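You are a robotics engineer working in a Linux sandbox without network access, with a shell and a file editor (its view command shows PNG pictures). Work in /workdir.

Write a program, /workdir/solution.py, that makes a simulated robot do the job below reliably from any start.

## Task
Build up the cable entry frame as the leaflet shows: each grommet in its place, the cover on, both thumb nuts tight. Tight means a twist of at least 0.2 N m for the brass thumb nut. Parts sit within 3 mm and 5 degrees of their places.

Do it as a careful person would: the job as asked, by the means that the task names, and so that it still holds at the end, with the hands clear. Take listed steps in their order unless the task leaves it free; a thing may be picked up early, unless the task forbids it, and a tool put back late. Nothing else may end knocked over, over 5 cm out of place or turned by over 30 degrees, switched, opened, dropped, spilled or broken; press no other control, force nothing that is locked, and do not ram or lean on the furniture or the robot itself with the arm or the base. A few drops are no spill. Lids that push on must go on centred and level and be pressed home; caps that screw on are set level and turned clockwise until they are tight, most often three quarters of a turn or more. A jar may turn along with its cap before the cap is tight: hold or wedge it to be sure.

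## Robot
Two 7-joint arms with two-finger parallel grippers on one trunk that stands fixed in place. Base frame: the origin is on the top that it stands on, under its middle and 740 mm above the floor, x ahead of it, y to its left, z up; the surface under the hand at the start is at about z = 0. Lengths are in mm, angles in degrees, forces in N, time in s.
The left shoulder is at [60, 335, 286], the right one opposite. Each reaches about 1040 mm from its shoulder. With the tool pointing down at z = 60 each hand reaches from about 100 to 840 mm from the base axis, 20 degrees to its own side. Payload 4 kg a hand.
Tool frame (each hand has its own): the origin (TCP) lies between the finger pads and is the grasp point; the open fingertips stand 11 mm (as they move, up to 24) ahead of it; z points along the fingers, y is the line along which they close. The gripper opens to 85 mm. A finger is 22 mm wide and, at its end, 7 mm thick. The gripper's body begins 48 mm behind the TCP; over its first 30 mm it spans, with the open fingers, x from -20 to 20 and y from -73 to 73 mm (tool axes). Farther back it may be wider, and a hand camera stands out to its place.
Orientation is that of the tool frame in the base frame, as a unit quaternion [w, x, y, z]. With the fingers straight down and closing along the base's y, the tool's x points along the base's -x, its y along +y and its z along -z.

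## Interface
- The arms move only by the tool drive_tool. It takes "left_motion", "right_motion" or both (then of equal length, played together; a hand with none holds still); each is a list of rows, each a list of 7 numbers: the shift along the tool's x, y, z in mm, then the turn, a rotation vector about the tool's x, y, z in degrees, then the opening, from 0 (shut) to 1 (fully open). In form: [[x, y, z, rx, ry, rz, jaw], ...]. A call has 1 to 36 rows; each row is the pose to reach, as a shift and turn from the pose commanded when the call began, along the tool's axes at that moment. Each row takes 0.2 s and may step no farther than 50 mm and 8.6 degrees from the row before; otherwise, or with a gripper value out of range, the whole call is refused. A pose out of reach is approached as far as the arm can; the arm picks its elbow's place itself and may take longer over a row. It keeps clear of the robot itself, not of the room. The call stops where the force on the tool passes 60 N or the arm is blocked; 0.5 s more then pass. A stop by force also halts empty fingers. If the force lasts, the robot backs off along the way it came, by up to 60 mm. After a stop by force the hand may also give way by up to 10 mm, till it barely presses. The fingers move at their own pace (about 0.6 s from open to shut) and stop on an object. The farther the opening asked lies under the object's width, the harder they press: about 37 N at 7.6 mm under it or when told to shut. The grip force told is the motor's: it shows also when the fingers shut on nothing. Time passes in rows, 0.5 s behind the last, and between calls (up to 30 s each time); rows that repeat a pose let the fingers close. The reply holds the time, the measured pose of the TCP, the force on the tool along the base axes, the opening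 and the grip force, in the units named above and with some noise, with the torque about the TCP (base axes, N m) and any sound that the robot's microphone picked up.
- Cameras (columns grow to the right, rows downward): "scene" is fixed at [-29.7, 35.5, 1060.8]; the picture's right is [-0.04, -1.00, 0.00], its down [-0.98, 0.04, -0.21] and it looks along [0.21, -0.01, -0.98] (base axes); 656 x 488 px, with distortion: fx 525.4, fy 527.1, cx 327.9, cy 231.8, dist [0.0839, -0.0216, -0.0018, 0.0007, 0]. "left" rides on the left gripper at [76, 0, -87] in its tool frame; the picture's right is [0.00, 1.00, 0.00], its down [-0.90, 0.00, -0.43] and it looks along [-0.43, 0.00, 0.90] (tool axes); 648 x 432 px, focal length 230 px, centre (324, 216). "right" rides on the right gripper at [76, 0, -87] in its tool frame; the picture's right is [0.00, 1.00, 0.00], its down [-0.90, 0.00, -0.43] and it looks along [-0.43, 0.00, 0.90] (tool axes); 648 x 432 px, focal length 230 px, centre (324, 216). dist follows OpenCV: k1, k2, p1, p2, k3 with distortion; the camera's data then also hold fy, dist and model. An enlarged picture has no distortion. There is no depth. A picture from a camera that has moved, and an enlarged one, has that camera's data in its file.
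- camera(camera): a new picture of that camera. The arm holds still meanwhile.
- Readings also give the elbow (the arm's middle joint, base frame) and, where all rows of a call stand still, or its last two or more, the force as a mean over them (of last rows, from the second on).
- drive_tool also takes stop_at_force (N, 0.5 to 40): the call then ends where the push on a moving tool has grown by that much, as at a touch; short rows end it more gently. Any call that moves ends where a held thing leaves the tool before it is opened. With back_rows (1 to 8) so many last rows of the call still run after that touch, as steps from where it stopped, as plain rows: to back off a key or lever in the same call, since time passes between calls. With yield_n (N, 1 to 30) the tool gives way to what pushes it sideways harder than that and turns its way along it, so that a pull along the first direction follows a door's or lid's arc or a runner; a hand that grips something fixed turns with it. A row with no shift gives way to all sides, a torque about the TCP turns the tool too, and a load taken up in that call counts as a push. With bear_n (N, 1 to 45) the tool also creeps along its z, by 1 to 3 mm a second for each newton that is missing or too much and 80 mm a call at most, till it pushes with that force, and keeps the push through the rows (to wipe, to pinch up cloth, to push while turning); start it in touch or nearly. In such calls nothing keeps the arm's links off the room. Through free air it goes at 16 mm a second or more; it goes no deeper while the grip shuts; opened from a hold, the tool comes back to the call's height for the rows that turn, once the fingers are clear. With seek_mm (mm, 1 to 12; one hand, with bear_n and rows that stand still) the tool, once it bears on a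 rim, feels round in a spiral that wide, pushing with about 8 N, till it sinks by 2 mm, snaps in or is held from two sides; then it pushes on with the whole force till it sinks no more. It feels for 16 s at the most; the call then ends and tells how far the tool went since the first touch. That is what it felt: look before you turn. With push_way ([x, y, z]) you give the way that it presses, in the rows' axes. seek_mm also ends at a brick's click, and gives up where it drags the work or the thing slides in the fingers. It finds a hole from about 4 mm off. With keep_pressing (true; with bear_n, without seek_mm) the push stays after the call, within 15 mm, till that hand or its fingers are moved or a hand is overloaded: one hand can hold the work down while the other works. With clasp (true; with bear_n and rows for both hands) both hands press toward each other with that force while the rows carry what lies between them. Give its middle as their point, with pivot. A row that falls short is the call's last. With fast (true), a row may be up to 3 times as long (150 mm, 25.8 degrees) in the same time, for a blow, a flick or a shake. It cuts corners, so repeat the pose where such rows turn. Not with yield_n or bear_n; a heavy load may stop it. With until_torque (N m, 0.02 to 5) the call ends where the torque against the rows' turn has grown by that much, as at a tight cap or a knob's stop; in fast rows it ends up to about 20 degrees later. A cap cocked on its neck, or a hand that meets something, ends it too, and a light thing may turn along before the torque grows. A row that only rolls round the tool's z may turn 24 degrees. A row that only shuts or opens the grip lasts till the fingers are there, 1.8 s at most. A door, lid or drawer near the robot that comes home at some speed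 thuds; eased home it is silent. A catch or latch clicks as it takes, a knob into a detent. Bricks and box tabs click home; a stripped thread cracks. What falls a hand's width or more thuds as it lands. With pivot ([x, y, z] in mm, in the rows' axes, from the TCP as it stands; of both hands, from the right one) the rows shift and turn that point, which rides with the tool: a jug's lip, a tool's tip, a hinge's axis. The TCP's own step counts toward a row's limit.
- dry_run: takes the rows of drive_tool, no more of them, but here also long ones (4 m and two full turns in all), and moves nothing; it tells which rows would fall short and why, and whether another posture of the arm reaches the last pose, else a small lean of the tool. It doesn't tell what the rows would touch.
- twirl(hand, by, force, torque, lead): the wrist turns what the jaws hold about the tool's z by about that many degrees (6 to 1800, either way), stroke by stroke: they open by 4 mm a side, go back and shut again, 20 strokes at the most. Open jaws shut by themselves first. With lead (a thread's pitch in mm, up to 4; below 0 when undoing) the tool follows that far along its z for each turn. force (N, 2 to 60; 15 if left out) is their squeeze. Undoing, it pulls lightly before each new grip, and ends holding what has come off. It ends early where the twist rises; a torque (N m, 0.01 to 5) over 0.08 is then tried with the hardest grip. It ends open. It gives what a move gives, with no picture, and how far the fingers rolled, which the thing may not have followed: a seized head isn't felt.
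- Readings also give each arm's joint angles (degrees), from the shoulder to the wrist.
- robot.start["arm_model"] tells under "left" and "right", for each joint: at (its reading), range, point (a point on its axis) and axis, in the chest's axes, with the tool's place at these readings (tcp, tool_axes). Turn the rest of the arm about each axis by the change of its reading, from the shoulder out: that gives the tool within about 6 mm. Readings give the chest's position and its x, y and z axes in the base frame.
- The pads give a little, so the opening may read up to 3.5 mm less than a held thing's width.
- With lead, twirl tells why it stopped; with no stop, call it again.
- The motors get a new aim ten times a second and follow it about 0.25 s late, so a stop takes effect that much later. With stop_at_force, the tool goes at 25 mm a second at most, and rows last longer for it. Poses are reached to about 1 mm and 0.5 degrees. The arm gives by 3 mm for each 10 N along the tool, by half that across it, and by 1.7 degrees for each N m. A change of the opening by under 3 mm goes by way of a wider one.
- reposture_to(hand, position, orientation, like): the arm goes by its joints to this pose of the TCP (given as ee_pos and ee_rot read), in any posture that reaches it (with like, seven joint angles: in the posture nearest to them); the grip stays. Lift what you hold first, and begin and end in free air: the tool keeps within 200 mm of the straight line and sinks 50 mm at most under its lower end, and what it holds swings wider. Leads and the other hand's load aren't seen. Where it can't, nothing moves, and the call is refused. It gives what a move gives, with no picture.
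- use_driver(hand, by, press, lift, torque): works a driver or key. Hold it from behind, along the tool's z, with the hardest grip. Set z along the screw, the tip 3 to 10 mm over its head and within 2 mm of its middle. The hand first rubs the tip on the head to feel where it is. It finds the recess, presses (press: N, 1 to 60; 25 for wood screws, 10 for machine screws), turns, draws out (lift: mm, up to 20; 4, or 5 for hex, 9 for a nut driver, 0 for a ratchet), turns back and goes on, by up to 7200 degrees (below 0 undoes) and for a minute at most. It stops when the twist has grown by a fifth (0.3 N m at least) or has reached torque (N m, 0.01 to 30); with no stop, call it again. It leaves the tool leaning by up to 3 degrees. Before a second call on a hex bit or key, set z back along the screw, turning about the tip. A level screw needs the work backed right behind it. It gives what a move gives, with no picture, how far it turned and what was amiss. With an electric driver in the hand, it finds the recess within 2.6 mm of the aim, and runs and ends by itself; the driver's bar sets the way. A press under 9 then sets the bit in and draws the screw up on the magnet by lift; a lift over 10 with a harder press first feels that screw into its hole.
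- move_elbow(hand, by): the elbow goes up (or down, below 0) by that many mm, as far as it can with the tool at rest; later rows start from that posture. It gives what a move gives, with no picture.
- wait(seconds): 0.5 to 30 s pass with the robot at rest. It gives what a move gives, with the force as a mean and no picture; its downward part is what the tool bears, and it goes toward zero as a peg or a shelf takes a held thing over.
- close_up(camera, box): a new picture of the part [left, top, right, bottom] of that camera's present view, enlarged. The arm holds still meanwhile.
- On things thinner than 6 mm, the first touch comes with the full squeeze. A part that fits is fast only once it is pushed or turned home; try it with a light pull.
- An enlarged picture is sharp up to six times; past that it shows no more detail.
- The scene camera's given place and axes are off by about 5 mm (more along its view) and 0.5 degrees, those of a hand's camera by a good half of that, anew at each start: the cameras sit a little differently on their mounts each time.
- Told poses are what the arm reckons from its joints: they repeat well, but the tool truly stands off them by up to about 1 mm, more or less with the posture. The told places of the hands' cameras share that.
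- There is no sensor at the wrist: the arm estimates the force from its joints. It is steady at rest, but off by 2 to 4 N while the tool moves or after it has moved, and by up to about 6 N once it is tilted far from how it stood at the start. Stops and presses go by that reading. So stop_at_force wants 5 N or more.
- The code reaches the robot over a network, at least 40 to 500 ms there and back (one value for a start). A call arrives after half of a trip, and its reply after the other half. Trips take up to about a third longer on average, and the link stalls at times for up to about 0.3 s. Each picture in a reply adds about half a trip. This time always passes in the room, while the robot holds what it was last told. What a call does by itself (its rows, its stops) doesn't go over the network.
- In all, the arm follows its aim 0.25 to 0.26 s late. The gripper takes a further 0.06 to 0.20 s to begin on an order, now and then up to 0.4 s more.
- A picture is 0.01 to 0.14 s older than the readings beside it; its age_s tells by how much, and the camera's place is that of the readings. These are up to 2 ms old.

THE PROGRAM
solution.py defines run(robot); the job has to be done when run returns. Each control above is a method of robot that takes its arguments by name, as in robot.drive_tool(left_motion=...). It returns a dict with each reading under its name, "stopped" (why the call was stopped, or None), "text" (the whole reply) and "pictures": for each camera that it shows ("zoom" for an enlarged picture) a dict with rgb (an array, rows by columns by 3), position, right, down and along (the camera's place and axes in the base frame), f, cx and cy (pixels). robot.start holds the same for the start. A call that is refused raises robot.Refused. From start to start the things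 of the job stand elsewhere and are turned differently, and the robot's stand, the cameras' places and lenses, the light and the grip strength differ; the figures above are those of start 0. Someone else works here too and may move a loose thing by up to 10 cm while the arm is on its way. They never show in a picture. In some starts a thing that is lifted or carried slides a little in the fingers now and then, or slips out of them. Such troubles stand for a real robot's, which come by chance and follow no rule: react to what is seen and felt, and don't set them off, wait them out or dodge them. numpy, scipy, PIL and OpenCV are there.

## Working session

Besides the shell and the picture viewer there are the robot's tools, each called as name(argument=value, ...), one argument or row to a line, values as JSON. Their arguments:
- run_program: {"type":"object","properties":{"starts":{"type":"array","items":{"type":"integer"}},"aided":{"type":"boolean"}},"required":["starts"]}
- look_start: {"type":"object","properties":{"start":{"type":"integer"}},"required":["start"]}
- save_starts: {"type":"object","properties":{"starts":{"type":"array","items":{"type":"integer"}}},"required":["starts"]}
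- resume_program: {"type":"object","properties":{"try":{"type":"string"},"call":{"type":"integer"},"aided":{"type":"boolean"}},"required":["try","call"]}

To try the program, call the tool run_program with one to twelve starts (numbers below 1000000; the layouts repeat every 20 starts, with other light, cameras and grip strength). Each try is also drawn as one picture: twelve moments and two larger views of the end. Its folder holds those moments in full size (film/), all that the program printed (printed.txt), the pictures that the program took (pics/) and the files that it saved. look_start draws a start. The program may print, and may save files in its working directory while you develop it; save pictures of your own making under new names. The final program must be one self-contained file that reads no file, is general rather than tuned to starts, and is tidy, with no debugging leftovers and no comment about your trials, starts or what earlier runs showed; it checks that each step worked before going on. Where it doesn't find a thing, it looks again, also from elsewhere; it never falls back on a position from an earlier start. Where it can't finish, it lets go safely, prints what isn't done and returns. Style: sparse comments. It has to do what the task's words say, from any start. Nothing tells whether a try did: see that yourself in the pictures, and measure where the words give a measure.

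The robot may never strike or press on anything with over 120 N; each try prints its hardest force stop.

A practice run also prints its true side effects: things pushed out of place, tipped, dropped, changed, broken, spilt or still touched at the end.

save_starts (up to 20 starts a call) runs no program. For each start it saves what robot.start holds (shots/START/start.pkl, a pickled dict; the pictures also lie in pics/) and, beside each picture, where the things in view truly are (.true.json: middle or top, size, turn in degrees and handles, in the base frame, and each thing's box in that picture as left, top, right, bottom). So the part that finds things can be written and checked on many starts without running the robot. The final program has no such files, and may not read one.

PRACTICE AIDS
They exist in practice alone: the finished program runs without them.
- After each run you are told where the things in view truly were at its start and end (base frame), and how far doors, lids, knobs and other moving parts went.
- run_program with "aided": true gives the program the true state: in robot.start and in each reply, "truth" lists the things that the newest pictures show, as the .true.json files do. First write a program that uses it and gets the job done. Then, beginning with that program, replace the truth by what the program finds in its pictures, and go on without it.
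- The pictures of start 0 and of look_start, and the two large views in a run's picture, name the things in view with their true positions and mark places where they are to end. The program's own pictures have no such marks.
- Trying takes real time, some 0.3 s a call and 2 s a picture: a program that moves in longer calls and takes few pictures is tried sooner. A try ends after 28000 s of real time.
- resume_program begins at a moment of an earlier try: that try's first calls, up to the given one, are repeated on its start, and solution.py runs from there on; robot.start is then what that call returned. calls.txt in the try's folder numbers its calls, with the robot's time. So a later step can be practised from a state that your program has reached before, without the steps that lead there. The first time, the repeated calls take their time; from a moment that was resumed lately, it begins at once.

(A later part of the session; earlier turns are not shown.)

run_program(
  starts=[156,157,158,159,160,161,162,163,164,165,166,167],
)

```text
start 156: the program ran to its end; ended at 1038 s after 526 calls; force stops 0; side effects: none; picture: runs/035_start156/film.png
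truly, at the start (base frame, mm): grey grommet middle [379.0, -20.0, 12.0], turned -114.0 degrees; blue grommet middle [246.0, 281.0, 16.0], turned 147.0 degrees; black grommet middle [273.0, 6.0, 12.0], turned 88.0 degrees; grey grommet middle [225.0, 375.0, 12.0], turned 94.0 degrees; red grommet middle [203.0, -395.0, 12.0], turned 0.0 degrees; green grommet middle [330.0, 276.0, 12.0], turned -81.0 degrees; red grommet middle [97.0, 112.0, 12.0], turned -5.0 degrees; grey grommet middle [191.0, 285.0, 16.0], turned 67.0 degrees; blue grommet middle [329.0, -36.0, 12.0], turned 176.0 degrees; black grommet middle [115.0, 31.0, 12.0], turned 155.0 degrees; frame cover middle [378.0, 150.0, 7.0], turned -89.0 degrees; brass thumb nut middle [360.0, -209.0, 8.0], turned 23.0 degrees; brass thumb nut middle [325.0, -83.0, 8.0], turned -24.0 degrees; leaflet middle [517.0, -47.0, 133.0], turned -93.0 degrees; notebook middle [505.0, 410.0, 7.0], turned 6.0 degrees; white parts tray middle [210.0, 225.0, 6.0], turned -90.0 degrees
truly, at the end (base frame, mm): grey grommet middle [210.0, 42.0, 44.0], turned -90.0 degrees; blue grommet middle [210.0, -36.0, 67.0], turned -90.0 degrees; black grommet middle [210.0, -10.0, 44.0], turned 90.0 degrees; grey grommet middle [210.0, -36.0, 44.0], turned 90.0 degrees; red grommet middle [210.0, 16.0, 67.0], turned 90.0 degrees; green grommet middle [210.0, 42.0, 67.0], turned -90.0 degrees; red grommet middle [210.0, -62.0, 44.0], turned 90.0 degrees; grey grommet middle [210.0, -10.0, 67.0], turned 90.0 degrees; blue grommet middle [210.0, 16.0, 44.0], turned 90.0 degrees; black grommet middle [210.0, -62.0, 67.0], turned 90.0 degrees; frame cover middle [211.0, -11.0, 85.0], turned -90.0 degrees; brass thumb nut middle [210.0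, -85.0, 99.0], turned 173.0 degrees; brass thumb nut middle [210.0, 65.0, 99.0], turned 59.0 degrees; notebook middle [505.0, 410.0, 7.0], turned 6.0 degrees; white parts tray middle [210.0, -245.0, 6.0], turned -90.0 degrees; white parts tray middle [210.0, 225.0, 6.0], turned -90.0 degrees
The leaflet shows, from the mark on: bottom row grey blue black grey red - top row green red grey blue black
Looking again: the green grommet is not where it was seen
Looking again: the grey grommet is not where it was seen
Looking again: the right hand stopped: stopped in row 7 (right hand): the held thing left the tool; the commanded pose is now the measured one
Done: all grommets are in place, the cover is on and both nuts are tight.

start 157: the program ran to its end; ended at 978 s after 483 calls; force stops 0; side effects: none; picture: runs/035_start157/film.png
truly, at the start (base frame, mm): grey grommet middle [394.0, -43.0, 12.0], turned 135.0 degrees; blue grommet middle [193.0, -112.0, 12.0], turned 85.0 degrees; black grommet middle [358.0, 201.0, 16.0], turned 14.0 degrees; grey grommet middle [415.0, 44.0, 12.0], turned 57.0 degrees; red grommet middle [357.0, -512.0, 12.0], turned -143.0 degrees; green grommet middle [83.0, 103.0, 12.0], turned -142.0 degrees; red grommet middle [379.0, -162.0, 12.0], turned -121.0 degrees; grey grommet middle [174.0, 122.0, 12.0], turned -78.0 degrees; blue grommet middle [377.0, -238.0, 12.0], turned 94.0 degrees; black grommet middle [71.0, -166.0, 12.0], turned -146.0 degrees; frame cover middle [562.0, 84.0, 7.0], turned -178.0 degrees; brass thumb nut middle [261.0, -288.0, 12.0], turned 35.0 degrees; brass thumb nut middle [185.0, -450.0, 8.0], turned 35.0 degrees; leaflet middle [566.0, -248.0, 133.0], turned -98.0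 degrees; white parts tray middle [310.0, -345.0, 6.0], turned -90.0 degrees; white parts tray middle [319.0, 163.0, 6.0], turned -92.0 degrees
truly, at the end (base frame, mm): grey grommet middle [310.0, -58.0, 44.0], turned 90.0 degrees; blue grommet middle [310.0, -136.0, 67.0], turned 90.0 degrees; black grommet middle [310.0, -162.0, 67.0], turned 90.0 degrees; grey grommet middle [310.0, -136.0, 44.0], turned 90.0 degrees; red grommet middle [310.0, -84.0, 67.0], turned -90.0 degrees; green grommet middle [310.0, -58.0, 67.0], turned -90.0 degrees; red grommet middle [310.0, -162.0, 44.0], turned -90.0 degrees; grey grommet middle [310.0, -110.0, 67.0], turned -90.0 degrees; blue grommet middle [310.0, -84.0, 44.0], turned -90.0 degrees; black grommet middle [310.0, -110.0, 44.0], turned -90.0 degrees; frame cover middle [311.0, -110.0, 85.0], turned 90.0 degrees; brass thumb nut middle [310.0, -185.0, 99.0], turned -129.0 degrees; brass thumb nut middle [310.0, -35.0, 99.0], turned -173.0 degrees; white parts tray middle [310.0, -345.0, 6.0], turned -90.0 degrees
The leaflet shows, from the mark on: bottom row grey blue black grey red - top row green red grey blue black
Looking again: the cover is not where it was seen
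Looking again: the left hand stopped: stopped in row 1 (left hand): the held thing left the tool; the commanded pose is now the measured one
Done: all grommets are in place, the cover is on and both nuts are tight.

start 158: the program ran to its end; ended at 822 s after 435 calls; force stops 0; side effects: none; picture: runs/035_start158/film.png
truly, at the start (base frame, mm): grey grommet middle [218.0, -129.0, 12.0], turned 6.0 degrees; blue grommet middle [387.0, -76.0, 12.0], turned -46.0 degrees; black grommet middle [383.0, -140.0, 12.0], turned 62.0 degrees; grey grommet middle [88.0, 82.0, 12.0], turned -171.0 degrees; red grommet middle [305.0, -420.0, 12.0], turned 46.0 degrees; green grommet middle [212.0, 263.0, 12.0], turned -20.0 degrees; red grommet middle [577.0, 107.0, 12.0], turned 67.0 degrees; grey grommet middle [303.0, 246.0, 16.0], turned -4.0 degrees; blue grommet middle [158.0, -185.0, 12.0], turned 105.0 degrees; black grommet middle [261.0, -332.0, 12.0], turned 90.0 degrees; frame cover middle [493.0, 181.0, 7.0], turned -17.0 degrees; brass thumb nut middle [226.0, -41.0, 8.0], turned 143.0 degrees; brass thumb nut middle [341.0, -291.0, 12.0], turned -45.0 degrees; leaflet middle [549.0, -165.0, 133.0], turned -87.0 degrees; white parts tray middle [339.0, -280.0, 6.0], turned -82.0 degrees; white parts tray middle [297.0, 194.0, 6.0], turned -91.0 degrees
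truly, at the end (base frame, mm): grey grommet middle [310.0, -8.0, 44.0], turned 90.0 degrees; blue grommet middle [310.0, -34.0, 44.0], turned -90.0 degrees; black grommet middle [310.0, -60.0, 44.0], turned 90.0 degrees; grey grommet middle [310.0, -60.0, 67.0], turned -90.0 degrees; red grommet middle [310.0, -34.0, 67.0], turned 90.0 degrees; green grommet middle [310.0, -8.0, 67.0], turned -90.0 degrees; red grommet middle [310.0, -112.0, 44.0], turned -90.0 degrees; grey grommet middle [310.0, -86.0, 44.0], turned -90.0 degrees; blue grommet middle [310.0, -86.0, 67.0], turned 90.0 degrees; black grommet middle [310.0, -112.0, 67.0], turned 90.0 degrees; frame cover middle [310.0, -60.0, 85.0], turned -90.0 degrees; brass thumb nut middle [310.0, 15.0, 99.0], turned -145.0 degrees; brass thumb nut middle [310.0, -135.0, 99.0], turned 157.0 degrees; white parts tray middle [339.0, -280.0, 6.0], turned -82.0 degrees
The leaflet shows, from the mark on: bottom row grey blue black grey red - top row green red grey blue black
Done: all grommets are in place, the cover is on and both nuts are tight.

start 159: the program ran to its end; ended at 1188 s after 556 calls; force stops 0; side effects: none; picture: runs/035_start159/film.png
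truly, at the start (base frame, mm): grey grommet middle [166.0, -358.0, 12.0], turned -95.0 degrees; blue grommet middle [429.0, 232.0, 12.0], turned 25.0 degrees; black grommet middle [259.0, 219.0, 16.0], turned -15.0 degrees; grey grommet middle [442.0, 177.0, 12.0], turned -155.0 degrees; red grommet middle [233.0, 16.0, 12.0], turned -56.0 degrees; green grommet middle [85.0, 200.0, 12.0], turned 179.0 degrees; red grommet middle [207.0, -133.0, 12.0], turned -153.0 degrees; grey grommet middle [406.0, 97.0, 12.0], turned -37.0 degrees; blue grommet middle [411.0, -224.0, 12.0], turned 16.0 degrees; black grommet middle [294.0, -435.0, 12.0], turned -135.0 degrees; frame cover middle [413.0, -72.0, 7.0], turned 79.0 degrees; brass thumb nut middle [287.0, -406.0, 8.0], turned -91.0 degrees; leaflet middle [568.0, -134.0, 133.0], turned -94.0 degrees; white parts tray middle [310.0, -294.0, 6.0], turned -90.0 degrees; white parts tray middle [310.0, 175.0, 6.0], turned -90.0 degrees
truly, at the end (base frame, mm): grey grommet middle [310.0, -86.0, 44.0], turned -90.0 degrees; blue grommet middle [310.0, -86.0, 67.0], turned -90.0 degrees; black grommet middle [310.0, -60.0, 44.0], turned -90.0 degrees; grey grommet middle [310.0, -8.0, 44.0], turned 90.0 degrees; red grommet middle [310.0, -34.0, 67.0], turned -90.0 degrees; green grommet middle [310.0, -8.0, 67.0], turned 90.0 degrees; red grommet middle [310.0, -112.0, 44.0], turned -90.0 degrees; grey grommet middle [310.0, -60.0, 67.0], turned -90.0 degrees; blue grommet middle [310.0, -34.0, 44.0], turned 90.0 degrees; black grommet middle [310.0, -112.0, 67.0], turned -90.0 degrees; frame cover middle [310.0, -59.0, 85.0], turned 90.0 degrees; brass thumb nut middle [310.0, 15.0, 99.0], turned 34.0 degrees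; brass thumb nut middle [310.0, -135.0, 99.0], turned -29.0 degrees; white parts tray middle [310.0, -294.0, 6.0], turned -90.0 degrees
The leaflet shows, from the mark on: bottom row grey blue black grey red - top row green red grey blue black
Looking again: the grey grommet is not where it was seen
Looking again: the right hand stopped: stopped in row 17 (right hand): the held thing left the tool; the commanded pose is now the measured one
Done: all grommets are in place, the cover is on and both nuts are tight.

start 160: the program ran to its end; ended at 845 s after 420 calls; force stops 0; side effects: none; picture: runs/035_start160/film.png
truly, at the start (base frame, mm): grey grommet middle [416.0, -6.0, 12.0], turned -115.0 degrees; blue grommet middle [438.0, 371.0, 12.0], turned -111.0 degrees; black grommet middle [400.0, 114.0, 12.0], turned -34.0 degrees; grey grommet middle [159.0, 37.0, 12.0], turned 43.0 degrees; red grommet middle [230.0, 71.0, 12.0], turned 86.0 degrees; green grommet middle [205.0, 213.0, 12.0], turned -19.0 degrees; red grommet middle [167.0, 98.0, 12.0], turned 165.0 degrees; grey grommet middle [386.0, 454.0, 12.0], turned 87.0 degrees; blue grommet middle [218.0, 124.0, 12.0], turned 89.0 degrees; black grommet middle [141.0, -108.0, 12.0], turned 157.0 degrees; frame cover middle [570.0, 321.0, 7.0], turned 163.0 degrees; brass thumb nut middle [403.0, 47.0, 8.0], turned 91.0 degrees; brass thumb nut middle [261.0, -142.0, 12.0], turned -108.0 degrees; leaflet middle [556.0, 36.0, 133.0], turned -89.0 degrees; white parts tray middle [310.0, 325.0, 6.0], turned -90.0 degrees; white parts tray middle [318.0, -189.0, 6.0], turned -90.0 degrees
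truly, at the end (base frame, mm): grey grommet middle [310.0, 142.0, 44.0], turned -90.0 degrees; blue grommet middle [310.0, 64.0, 67.0], turned 90.0 degrees; black grommet middle [310.0, 90.0, 44.0], turned -90.0 degrees; grey grommet middle [310.0, 64.0, 44.0], turned 90.0 degrees; red grommet middle [310.0, 38.0, 44.0], turned 90.0 degrees; green grommet middle [310.0, 142.0, 67.0], turned -90.0 degrees; red grommet middle [310.0, 116.0, 67.0], turned 90.0 degrees; grey grommet middle [310.0, 90.0, 67.0], turned 90.0 degrees; blue grommet middle [310.0, 116.0, 44.0], turned 90.0 degrees; black grommet middle [310.0, 38.0, 67.0], turned 90.0 degrees; frame cover middle [310.0, 89.0, 85.0], turned 90.0 degrees; brass thumb nut middle [310.0, 165.0, 99.0], turned -110.0 degrees; brass thumb nut middle [310.0, 15.0, 99.0], turned 27.0 degrees; white parts tray middle [310.0, 325.0, 6.0], turned -90.0 degrees; notebook middle [605.0, 510.0, 7.0], turned 6.0 degrees; clear cover middle [340.0, -840.0, 23.0], turned -90.0 degrees
The leaflet shows, from the mark on: bottom row grey blue black grey red - top row green red grey blue black
Done: all grommets are in place, the cover is on and both nuts are tight.

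start 161: the program ran to its end; ended at 901 s after 430 calls; force stops 0; side effects: none; picture: runs/035_start161/film.png
truly, at the start (base frame, mm): grey grommet middle [406.0, -194.0, 12.0], turned 138.0 degrees; blue grommet middle [146.0, 15.0, 12.0], turned -73.0 degrees; black grommet middle [158.0, 93.0, 12.0], turned 115.0 degrees; grey grommet middle [197.0, 235.0, 12.0], turned -134.0 degrees; red grommet middle [404.0, -257.0, 12.0], turned 112.0 degrees; green grommet middle [332.0, 129.0, 16.0], turned 129.0 degrees; red grommet middle [212.0, 41.0, 12.0], turned -156.0 degrees; grey grommet middle [463.0, 249.0, 12.0], turned 40.0 degrees; blue grommet middle [218.0, -132.0, 12.0], turned 28.0 degrees; black grommet middle [160.0, -175.0, 12.0], turned -152.0 degrees; frame cover middle [544.0, 65.0, 7.0], turned 139.0 degrees; brass thumb nut middle [388.0, -107.0, 8.0], turned -173.0 degrees; brass thumb nut middle [170.0, -280.0, 8.0], turned -52.0 degrees; leaflet middle [572.0, -276.0, 133.0], turned -86.0 degrees; white parts tray middle [310.0, -345.0, 6.0], turned -90.0 degrees; white parts tray middle [325.0, 144.0, 6.0], turned -92.0 degrees
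truly, at the end (base frame, mm): grey grommet middle [310.0, -58.0, 44.0], turned -90.0 degrees; blue grommet middle [310.0, -136.0, 67.0], turned -90.0 degrees; black grommet middle [310.0, -162.0, 67.0], turned 90.0 degrees; grey grommet middle [310.0, -136.0, 44.0], turned -90.0 degrees; red grommet middle [309.0, -84.0, 67.0], turned 90.0 degrees; green grommet middle [310.0, -58.0, 67.0], turned 90.0 degrees; red grommet middle [310.0, -162.0, 44.0], turned -90.0 degrees; grey grommet middle [310.0, -110.0, 67.0], turned -90.0 degrees; blue grommet middle [310.0, -84.0, 44.0], turned 90.0 degrees; black grommet middle [310.0, -110.0, 44.0], turned -90.0 degrees; frame cover middle [311.0, -110.0, 85.0], turned 90.0 degrees; brass thumb nut middle [310.0, -35.0, 99.0], turned -94.0 degrees; brass thumb nut middle [310.0, -185.0, 99.0], turned -13.0 degrees; white parts tray middle [310.0, -345.0, 6.0], turned -90.0 degrees; leaflet middle [572.0, -276.0, 133.0], turned -86.0 degrees
The leaflet shows, from the mark on: bottom row grey blue black grey red - top row green red grey blue black
Done: all grommets are in place, the cover is on and both nuts are tight.

start 162: the program ran to its end; ended at 848 s after 427 calls; force stops 0; side effects: none; picture: runs/035_start162/film.png
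truly, at the start (base frame, mm): grey grommet middle [147.0, 50.0, 12.0], turned -45.0 degrees; blue grommet middle [499.0, 257.0, 12.0], turned 90.0 degrees; black grommet middle [529.0, 356.0, 12.0], turned -37.0 degrees; grey grommet middle [437.0, 451.0, 12.0], turned 125.0 degrees; red grommet middle [247.0, -277.0, 12.0], turned -48.0 degrees; green grommet middle [119.0, 227.0, 12.0], turned -170.0 degrees; red grommet middle [190.0, 206.0, 12.0], turned -106.0 degrees; grey grommet middle [427.0, 266.0, 12.0], turned 2.0 degrees; blue grommet middle [230.0, 97.0, 12.0], turned 99.0 degrees; black grommet middle [228.0, -10.0, 12.0], turned -121.0 degrees; frame cover middle [414.0, 130.0, 7.0], turned -99.0 degrees; brass thumb nut middle [158.0, -35.0, 8.0], turned 157.0 degrees; brass thumb nut middle [189.0, -94.0, 8.0], turned 177.0 degrees; leaflet middle [583.0, -14.0, 133.0], turned -87.0 degrees; white parts tray middle [310.0, -145.0, 6.0], turned -90.0 degrees; notebook middle [605.0, 510.0, 7.0], turned 6.0 degrees
truly, at the end (base frame, mm): grey grommet middle [310.0, 142.0, 44.0], turned -90.0 degrees; blue grommet middle [310.0, 64.0, 67.0], turned 90.0 degrees; black grommet middle [310.0, 38.0, 67.0], turned -90.0 degrees; grey grommet middle [310.0, 90.0, 67.0], turned 90.0 degrees; red grommet middle [310.0, 116.0, 67.0], turned -90.0 degrees; green grommet middle [310.0, 142.0, 67.0], turned -90.0 degrees; red grommet middle [310.0, 38.0, 44.0], turned -90.0 degrees; grey grommet middle [310.0, 64.0, 44.0], turned -90.0 degrees; blue grommet middle [310.0, 116.0, 44.0], turned 90.0 degrees; black grommet middle [310.0, 90.0, 44.0], turned -90.0 degrees; frame cover middle [310.0, 90.0, 85.0], turned -90.0 degrees; brass thumb nut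 middle [310.0, 165.0, 99.0], turned -98.0 degrees; brass thumb nut middle [310.0, 15.0, 99.0], turned 175.0 degrees; white parts tray middle [310.0, 325.0, 6.0], turned -90.0 degrees; notebook middle [605.0, 510.0, 7.0], turned 6.0 degrees; clear cover middle [340.0, -840.0, 23.0], turned -90.0 degrees
The leaflet shows, from the mark on: bottom row grey blue black grey red - top row green red grey blue black
Looking again: the black grommet is not where it was seen
Done: all grommets are in place, the cover is on and both nuts are tight.

start 163: the program ran to its end; ended at 734 s after 401 calls; force stops 0; side effects: none; picture: runs/035_start163/film.png
truly, at the start (base frame, mm): grey grommet middle [208.0, -126.0, 12.0], turned 4.0 degrees; blue grommet middle [173.0, -49.0, 12.0], turned -125.0 degrees; black grommet middle [437.0, -19.0, 12.0], turned 69.0 degrees; grey grommet middle [230.0, 335.0, 16.0], turned -150.0 degrees; red grommet middle [421.0, 103.0, 12.0], turned 15.0 degrees; green grommet middle [248.0, 270.0, 16.0], turned -128.0 degrees; red grommet middle [340.0, 137.0, 12.0], turned -161.0 degrees; grey grommet middle [184.0, 115.0, 12.0], turned 111.0 degrees; blue grommet middle [238.0, -40.0, 12.0], turned -3.0 degrees; black grommet middle [418.0, 36.0, 12.0], turned 95.0 degrees; frame cover middle [431.0, 341.0, 7.0], turned -97.0 degrees; brass thumb nut middle [425.0, -209.0, 8.0], turned -150.0 degrees; brass thumb nut middle [357.0, -415.0, 8.0], turned -81.0 degrees; white parts tray middle [280.0, 273.0, 6.0], turned -89.0 degrees; leaflet middle [572.0, -69.0, 133.0], turned -92.0 degrees; white parts tray middle [310.0, -245.0, 6.0], turned -90.0 degrees
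truly, at the end (base frame, mm): grey grommet middle [310.0, 42.0, 44.0], turned 90.0 degrees; blue grommet middle [310.0, -36.0, 67.0], turned -90.0 degrees; black grommet middle [310.0, -62.0, 67.0], turned 90.0 degrees; grey grommet middle [310.0, -10.0, 67.0], turned -90.0 degrees; red grommet middle [310.0, 16.0, 67.0], turned 90.0 degrees; green grommet middle [310.0, 42.0, 67.0], turned -90.0 degrees; red grommet middle [310.0, -62.0, 44.0], turned -90.0 degrees; grey grommet middle [310.0, -36.0, 44.0], turned 90.0 degrees; blue grommet middle [310.0, 16.0, 44.0], turned -90.0 degrees; black grommet middle [310.0, -10.0, 44.0], turned 90.0 degrees; frame cover middle [310.0, -11.0, 85.0], turned 90.0 degrees; brass thumb nut middle [310.0, 65.0, 99.0], turned -132.0 degrees; brass thumb nut middle [310.0, -85.0, 99.0], turned 57.0 degrees; white parts tray middle [280.0, 273.0, 6.0], turned -89.0 degrees; white parts tray middle [310.0, -245.0, 6.0], turned -90.0 degrees
The leaflet shows, from the mark on: bottom row grey blue black grey red - top row green red grey blue black
Looking again: the red grommet is not where it was seen
Done: all grommets are in place, the cover is on and both nuts are tight.

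start 164: the program ran to its end; ended at 1176 s after 567 calls; force stops 0; side effects: none; picture: runs/035_start164/film.png
truly, at the start (base frame, mm): grey grommet middle [152.0, 86.0, 12.0], turned 71.0 degrees; blue grommet middle [157.0, 448.0, 12.0], turned -1.0 degrees; black grommet middle [444.0, 451.0, 12.0], turned -67.0 degrees; grey grommet middle [207.0, 395.0, 12.0], turned 36.0 degrees; red grommet middle [226.0, 59.0, 12.0], turned -127.0 degrees; green grommet middle [232.0, 193.0, 12.0], turned -168.0 degrees; red grommet middle [184.0, -32.0, 12.0], turned -14.0 degrees; grey grommet middle [412.0, 67.0, 12.0], turned -64.0 degrees; blue grommet middle [430.0, -195.0, 12.0], turned -173.0 degrees; black grommet middle [138.0, -261.0, 12.0], turned 169.0 degrees; frame cover middle [491.0, 368.0, 7.0], turned 179.0 degrees; brass thumb nut middle [309.0, -182.0, 12.0], turned -9.0 degrees; brass thumb nut middle [415.0, -84.0, 8.0], turned -142.0 degrees; white parts tray middle [310.0, -145.0, 6.0], turned -90.0 degrees; leaflet middle [564.0, 100.0, 133.0], turned -86.0 degrees; white parts tray middle [310.0, 325.0, 6.0], turned -90.0 degrees
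truly, at the end (base frame, mm): grey grommet middle [310.0, 142.0, 44.0], turned 90.0 degrees; blue grommet middle [310.0, 64.0, 67.0], turned 90.0 degrees; black grommet middle [310.0, 90.0, 44.0], turned -90.0 degrees; grey grommet middle [310.0, 64.0, 44.0], turned 90.0 degrees; red grommet middle [310.0, 38.0, 44.0], turned -90.0 degrees; green grommet middle [310.0, 142.0, 67.0], turned -90.0 degrees; red grommet middle [310.0, 116.0, 67.0], turned -90.0 degrees; grey grommet middle [310.0, 90.0, 67.0], turned 90.0 degrees; blue grommet middle [310.0, 116.0, 44.0], turned -90.0 degrees; black grommet middle [310.0, 38.0, 67.0], turned -90.0 degrees; frame cover middle [310.0, 89.0, 85.0], turned 90.0 degrees; brass thumb nut middle [310.0, 15.0, 99.0], turned 11.0 degrees; brass thumb nut middle [310.0, 165.0, 99.0], turned -85.0 degrees; white parts tray middle [310.0, 325.0, 6.0], turned -90.0 degrees; notebook middle [605.0, 510.0, 7.0], turned 6.0 degrees; clear cover middle [340.0, -840.0, 23.0], turned -90.0 degrees
The leaflet shows, from the mark on: bottom row grey blue black grey red - top row green red grey blue black
Looking again: the left hand stopped: stopped in row 11 (left hand): the held thing left the tool; the commanded pose is now the measured one
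Looking again: the right hand stopped: stopped in row 10 (right hand): the held thing left the tool; the commanded pose is now the measured one
Done: all grommets are in place, the cover is on and both nuts are tight.

start 165: the program ran to its end; ended at 1198 s after 613 calls; force stops 0; side effects: none; picture: runs/035_start165/film.png
truly, at the start (base frame, mm): grey grommet middle [191.0, -7.0, 12.0], turned -88.0 degrees; blue grommet middle [396.0, -32.0, 12.0], turned 61.0 degrees; black grommet middle [234.0, -15.0, 12.0], turned 39.0 degrees; grey grommet middle [388.0, 36.0, 12.0], turned -126.0 degrees; red grommet middle [381.0, -424.0, 12.0], turned -90.0 degrees; green grommet middle [297.0, 231.0, 16.0], turned 103.0 degrees; red grommet middle [123.0, 201.0, 12.0], turned 25.0 degrees; grey grommet middle [486.0, 184.0, 12.0], turned -45.0 degrees; blue grommet middle [381.0, -144.0, 12.0], turned -47.0 degrees; black grommet middle [176.0, -297.0, 12.0], turned 107.0 degrees; frame cover middle [435.0, 209.0, 7.0], turned -96.0 degrees; brass thumb nut middle [430.0, -144.0, 8.0], turned -54.0 degrees; brass thumb nut middle [225.0, -321.0, 10.0], turned -109.0 degrees; white parts tray middle [305.0, -290.0, 6.0], turned -89.0 degrees; leaflet middle [604.0, -85.0, 133.0], turned -85.0 degrees; white parts tray middle [310.0, 175.0, 6.0], turned -90.0 degrees
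truly, at the end (base frame, mm): grey grommet middle [310.0, -86.0, 44.0], turned -90.0 degrees; blue grommet middle [310.0, -86.0, 67.0], turned 90.0 degrees; black grommet middle [310.0, -60.0, 44.0], turned 90.0 degrees; grey grommet middle [310.0, -8.0, 44.0], turned -90.0 degrees; red grommet middle [310.0, -34.0, 67.0], turned -90.0 degrees; green grommet middle [310.0, -8.0, 67.0], turned 90.0 degrees; red grommet middle [310.0, -112.0, 44.0], turned 90.0 degrees; grey grommet middle [310.0, -60.0, 67.0], turned -90.0 degrees; blue grommet middle [310.0, -34.0, 44.0], turned -90.0 degrees; black grommet middle [310.0, -112.0, 67.0], turned 90.0 degrees; frame cover middle [310.0, -60.0, 85.0], turned -90.0 degrees; brass thumb nut middle [310.0, -135.0, 99.0], turned 140.0 degrees; brass thumb nut middle [310.0, 15.0, 99.0], turned -76.0 degrees; white parts tray middle [305.0, -290.0, 6.0], turned -89.0 degrees
The leaflet shows, from the mark on: bottom row grey blue black grey red - top row green red grey blue black
Looking again: the left hand stopped: stopped in row 1 (left hand): the held thing left the tool; the commanded pose is now the measured one
Looking again: the left hand stopped: stopped in row 1 (left hand): the held thing left the tool; the commanded pose is now the measured one
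Done: all grommets are in place, the cover is on and both nuts are tight.

start 166: the program ran to its end; ended at 951 s after 445 calls; force stops 0; side effects: none; picture: runs/035_start166/film.png
truly, at the start (base frame, mm): grey grommet middle [390.0, -52.0, 12.0], turned -35.0 degrees; blue grommet middle [113.0, 165.0, 12.0], turned 23.0 degrees; black grommet middle [184.0, 44.0, 12.0], turned 106.0 degrees; grey grommet middle [375.0, 115.0, 12.0], turned -145.0 degrees; red grommet middle [147.0, -168.0, 16.0], turned 82.0 degrees; green grommet middle [171.0, 171.0, 12.0], turned 38.0 degrees; red grommet middle [355.0, 50.0, 12.0], turned 17.0 degrees; grey grommet middle [222.0, 234.0, 16.0], turned 41.0 degrees; blue grommet middle [232.0, -358.0, 12.0], turned 26.0 degrees; black grommet middle [312.0, -7.0, 12.0], turned 79.0 degrees; frame cover middle [367.0, 299.0, 7.0], turned -91.0 degrees; brass thumb nut middle [393.0, -189.0, 8.0], turned -118.0 degrees; brass thumb nut middle [325.0, -77.0, 8.0], turned -72.0 degrees; leaflet middle [546.0, -60.0, 133.0], turned -83.0 degrees; notebook middle [555.0, 460.0, 7.0], turned 6.0 degrees; white parts tray middle [260.0, 275.0, 6.0], turned -90.0 degrees
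truly, at the end (base frame, mm): grey grommet middle [260.0, 92.0, 44.0], turned -90.0 degrees; blue grommet middle [260.0, 66.0, 44.0], turned 90.0 degrees; black grommet middle [260.0, 40.0, 44.0], turned 90.0 degrees; grey grommet middle [260.0, 14.0, 44.0], turned -90.0 degrees; red grommet middle [260.0, 66.0, 67.0], turned 90.0 degrees; green grommet middle [260.0, 92.0, 67.0], turned 90.0 degrees; red grommet middle [260.0, -12.0, 44.0], turned -90.0 degrees; grey grommet middle [260.0, 40.0, 67.0], turned 90.0 degrees; blue grommet middle [260.0, 14.0, 67.0], turned 90.0 degrees; black grommet middle [260.0, -12.0, 67.0], turned 90.0 degrees; frame cover middle [260.0, 41.0, 85.0], turned -90.0 degrees; brass thumb nut middle [260.0, -35.0, 99.0], turned -110.0 degrees; brass thumb nut middle [260.0, 115.0, 99.0], turned 26.0 degrees; white parts tray middle [260.0, 275.0, 6.0], turned -90.0 degrees; notebook middle [555.0, 460.0, 7.0], turned 6.0 degrees
The leaflet shows, from the mark on: bottom row grey blue black grey red - top row green red grey blue black
Looking again: the grey grommet is not where it was seen
Done: all grommets are in place, the cover is on and both nuts are tight.

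start 167: the program ran to its end; ended at 785 s after 431 calls; force stops 0; side effects: none; picture: runs/035_start167/film.png
truly, at the start (base frame, mm): grey grommet middle [322.0, -50.0, 12.0], turned 87.0 degrees; blue grommet middle [368.0, 85.0, 12.0], turned 9.0 degrees; black grommet middle [187.0, 379.0, 12.0], turned -59.0 degrees; grey grommet middle [363.0, 21.0, 12.0], turned 64.0 degrees; red grommet middle [368.0, -298.0, 12.0], turned -88.0 degrees; green grommet middle [370.0, -76.0, 12.0], turned 179.0 degrees; red grommet middle [221.0, 190.0, 16.0], turned -115.0 degrees; grey grommet middle [65.0, 139.0, 12.0], turned -7.0 degrees; blue grommet middle [159.0, -47.0, 12.0], turned -27.0 degrees; black grommet middle [171.0, 42.0, 12.0], turned 123.0 degrees; frame cover middle [397.0, 250.0, 7.0], turned 103.0 degrees; brass thumb nut middle [304.0, 32.0, 9.0], turned -166.0 degrees; brass thumb nut middle [138.0, -206.0, 8.0], turned 9.0 degrees; leaflet middle [530.0, -100.0, 133.0], turned -96.0 degrees; white parts tray middle [263.0, 216.0, 6.0], turned -100.0 degrees; white parts tray middle [260.0, -245.0, 6.0], turned -90.0 degrees
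truly, at the end (base frame, mm): grey grommet middle [260.0, -10.0, 67.0], turned 90.0 degrees; blue grommet middle [260.0, -36.0, 67.0], turned 90.0 degrees; black grommet middle [260.0, -62.0, 67.0], turned -90.0 degrees; grey grommet middle [260.0, 42.0, 44.0], turned 90.0 degrees; red grommet middle [260.0, -62.0, 44.0], turned -90.0 degrees; green grommet middle [260.0, 42.0, 67.0], turned -90.0 degrees; red grommet middle [260.0, 16.0, 67.0], turned -90.0 degrees; grey grommet middle [260.0, -36.0, 44.0], turned -90.0 degrees; blue grommet middle [260.0, 16.0, 44.0], turned -89.0 degrees; black grommet middle [260.0, -10.0, 44.0], turned 90.0 degrees; frame cover middle [260.0, -11.0, 85.0], turned 90.0 degrees; brass thumb nut middle [260.0, -85.0, 99.0], turned -131.0 degrees; brass thumb nut middle [260.0, 65.0, 99.0], turned 85.0 degrees; notebook middle [555.0, 410.0, 7.0], turned 6.0 degrees; white parts tray middle [260.0, -245.0, 6.0], turned -90.0 degrees; white parts tray middle [263.0, 216.0, 6.0], turned -100.0 degrees
The leaflet shows, from the mark on: bottom row grey blue black grey red - top row green red grey blue black
Looking again: the black grommet is not where it was seen
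Done: all grommets are in place, the cover is on and both nuts are tight.
```

View /workdir/runs/035_start165/film.png

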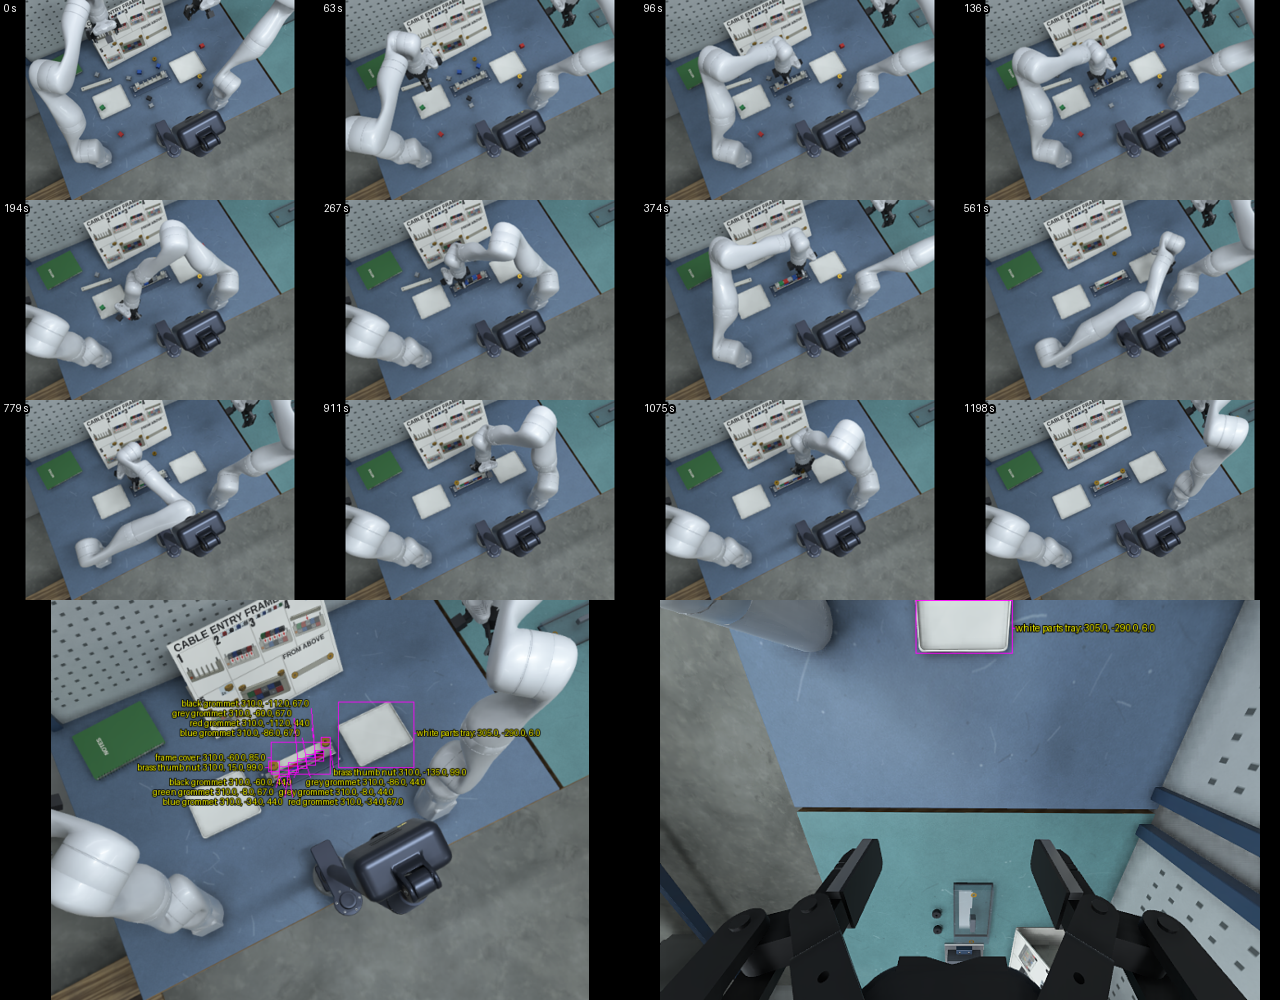

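```bash
cd /workdir && cp solution.py bak/final_035.py && cp -r src bak/src_035
```

```text
(no output)
```

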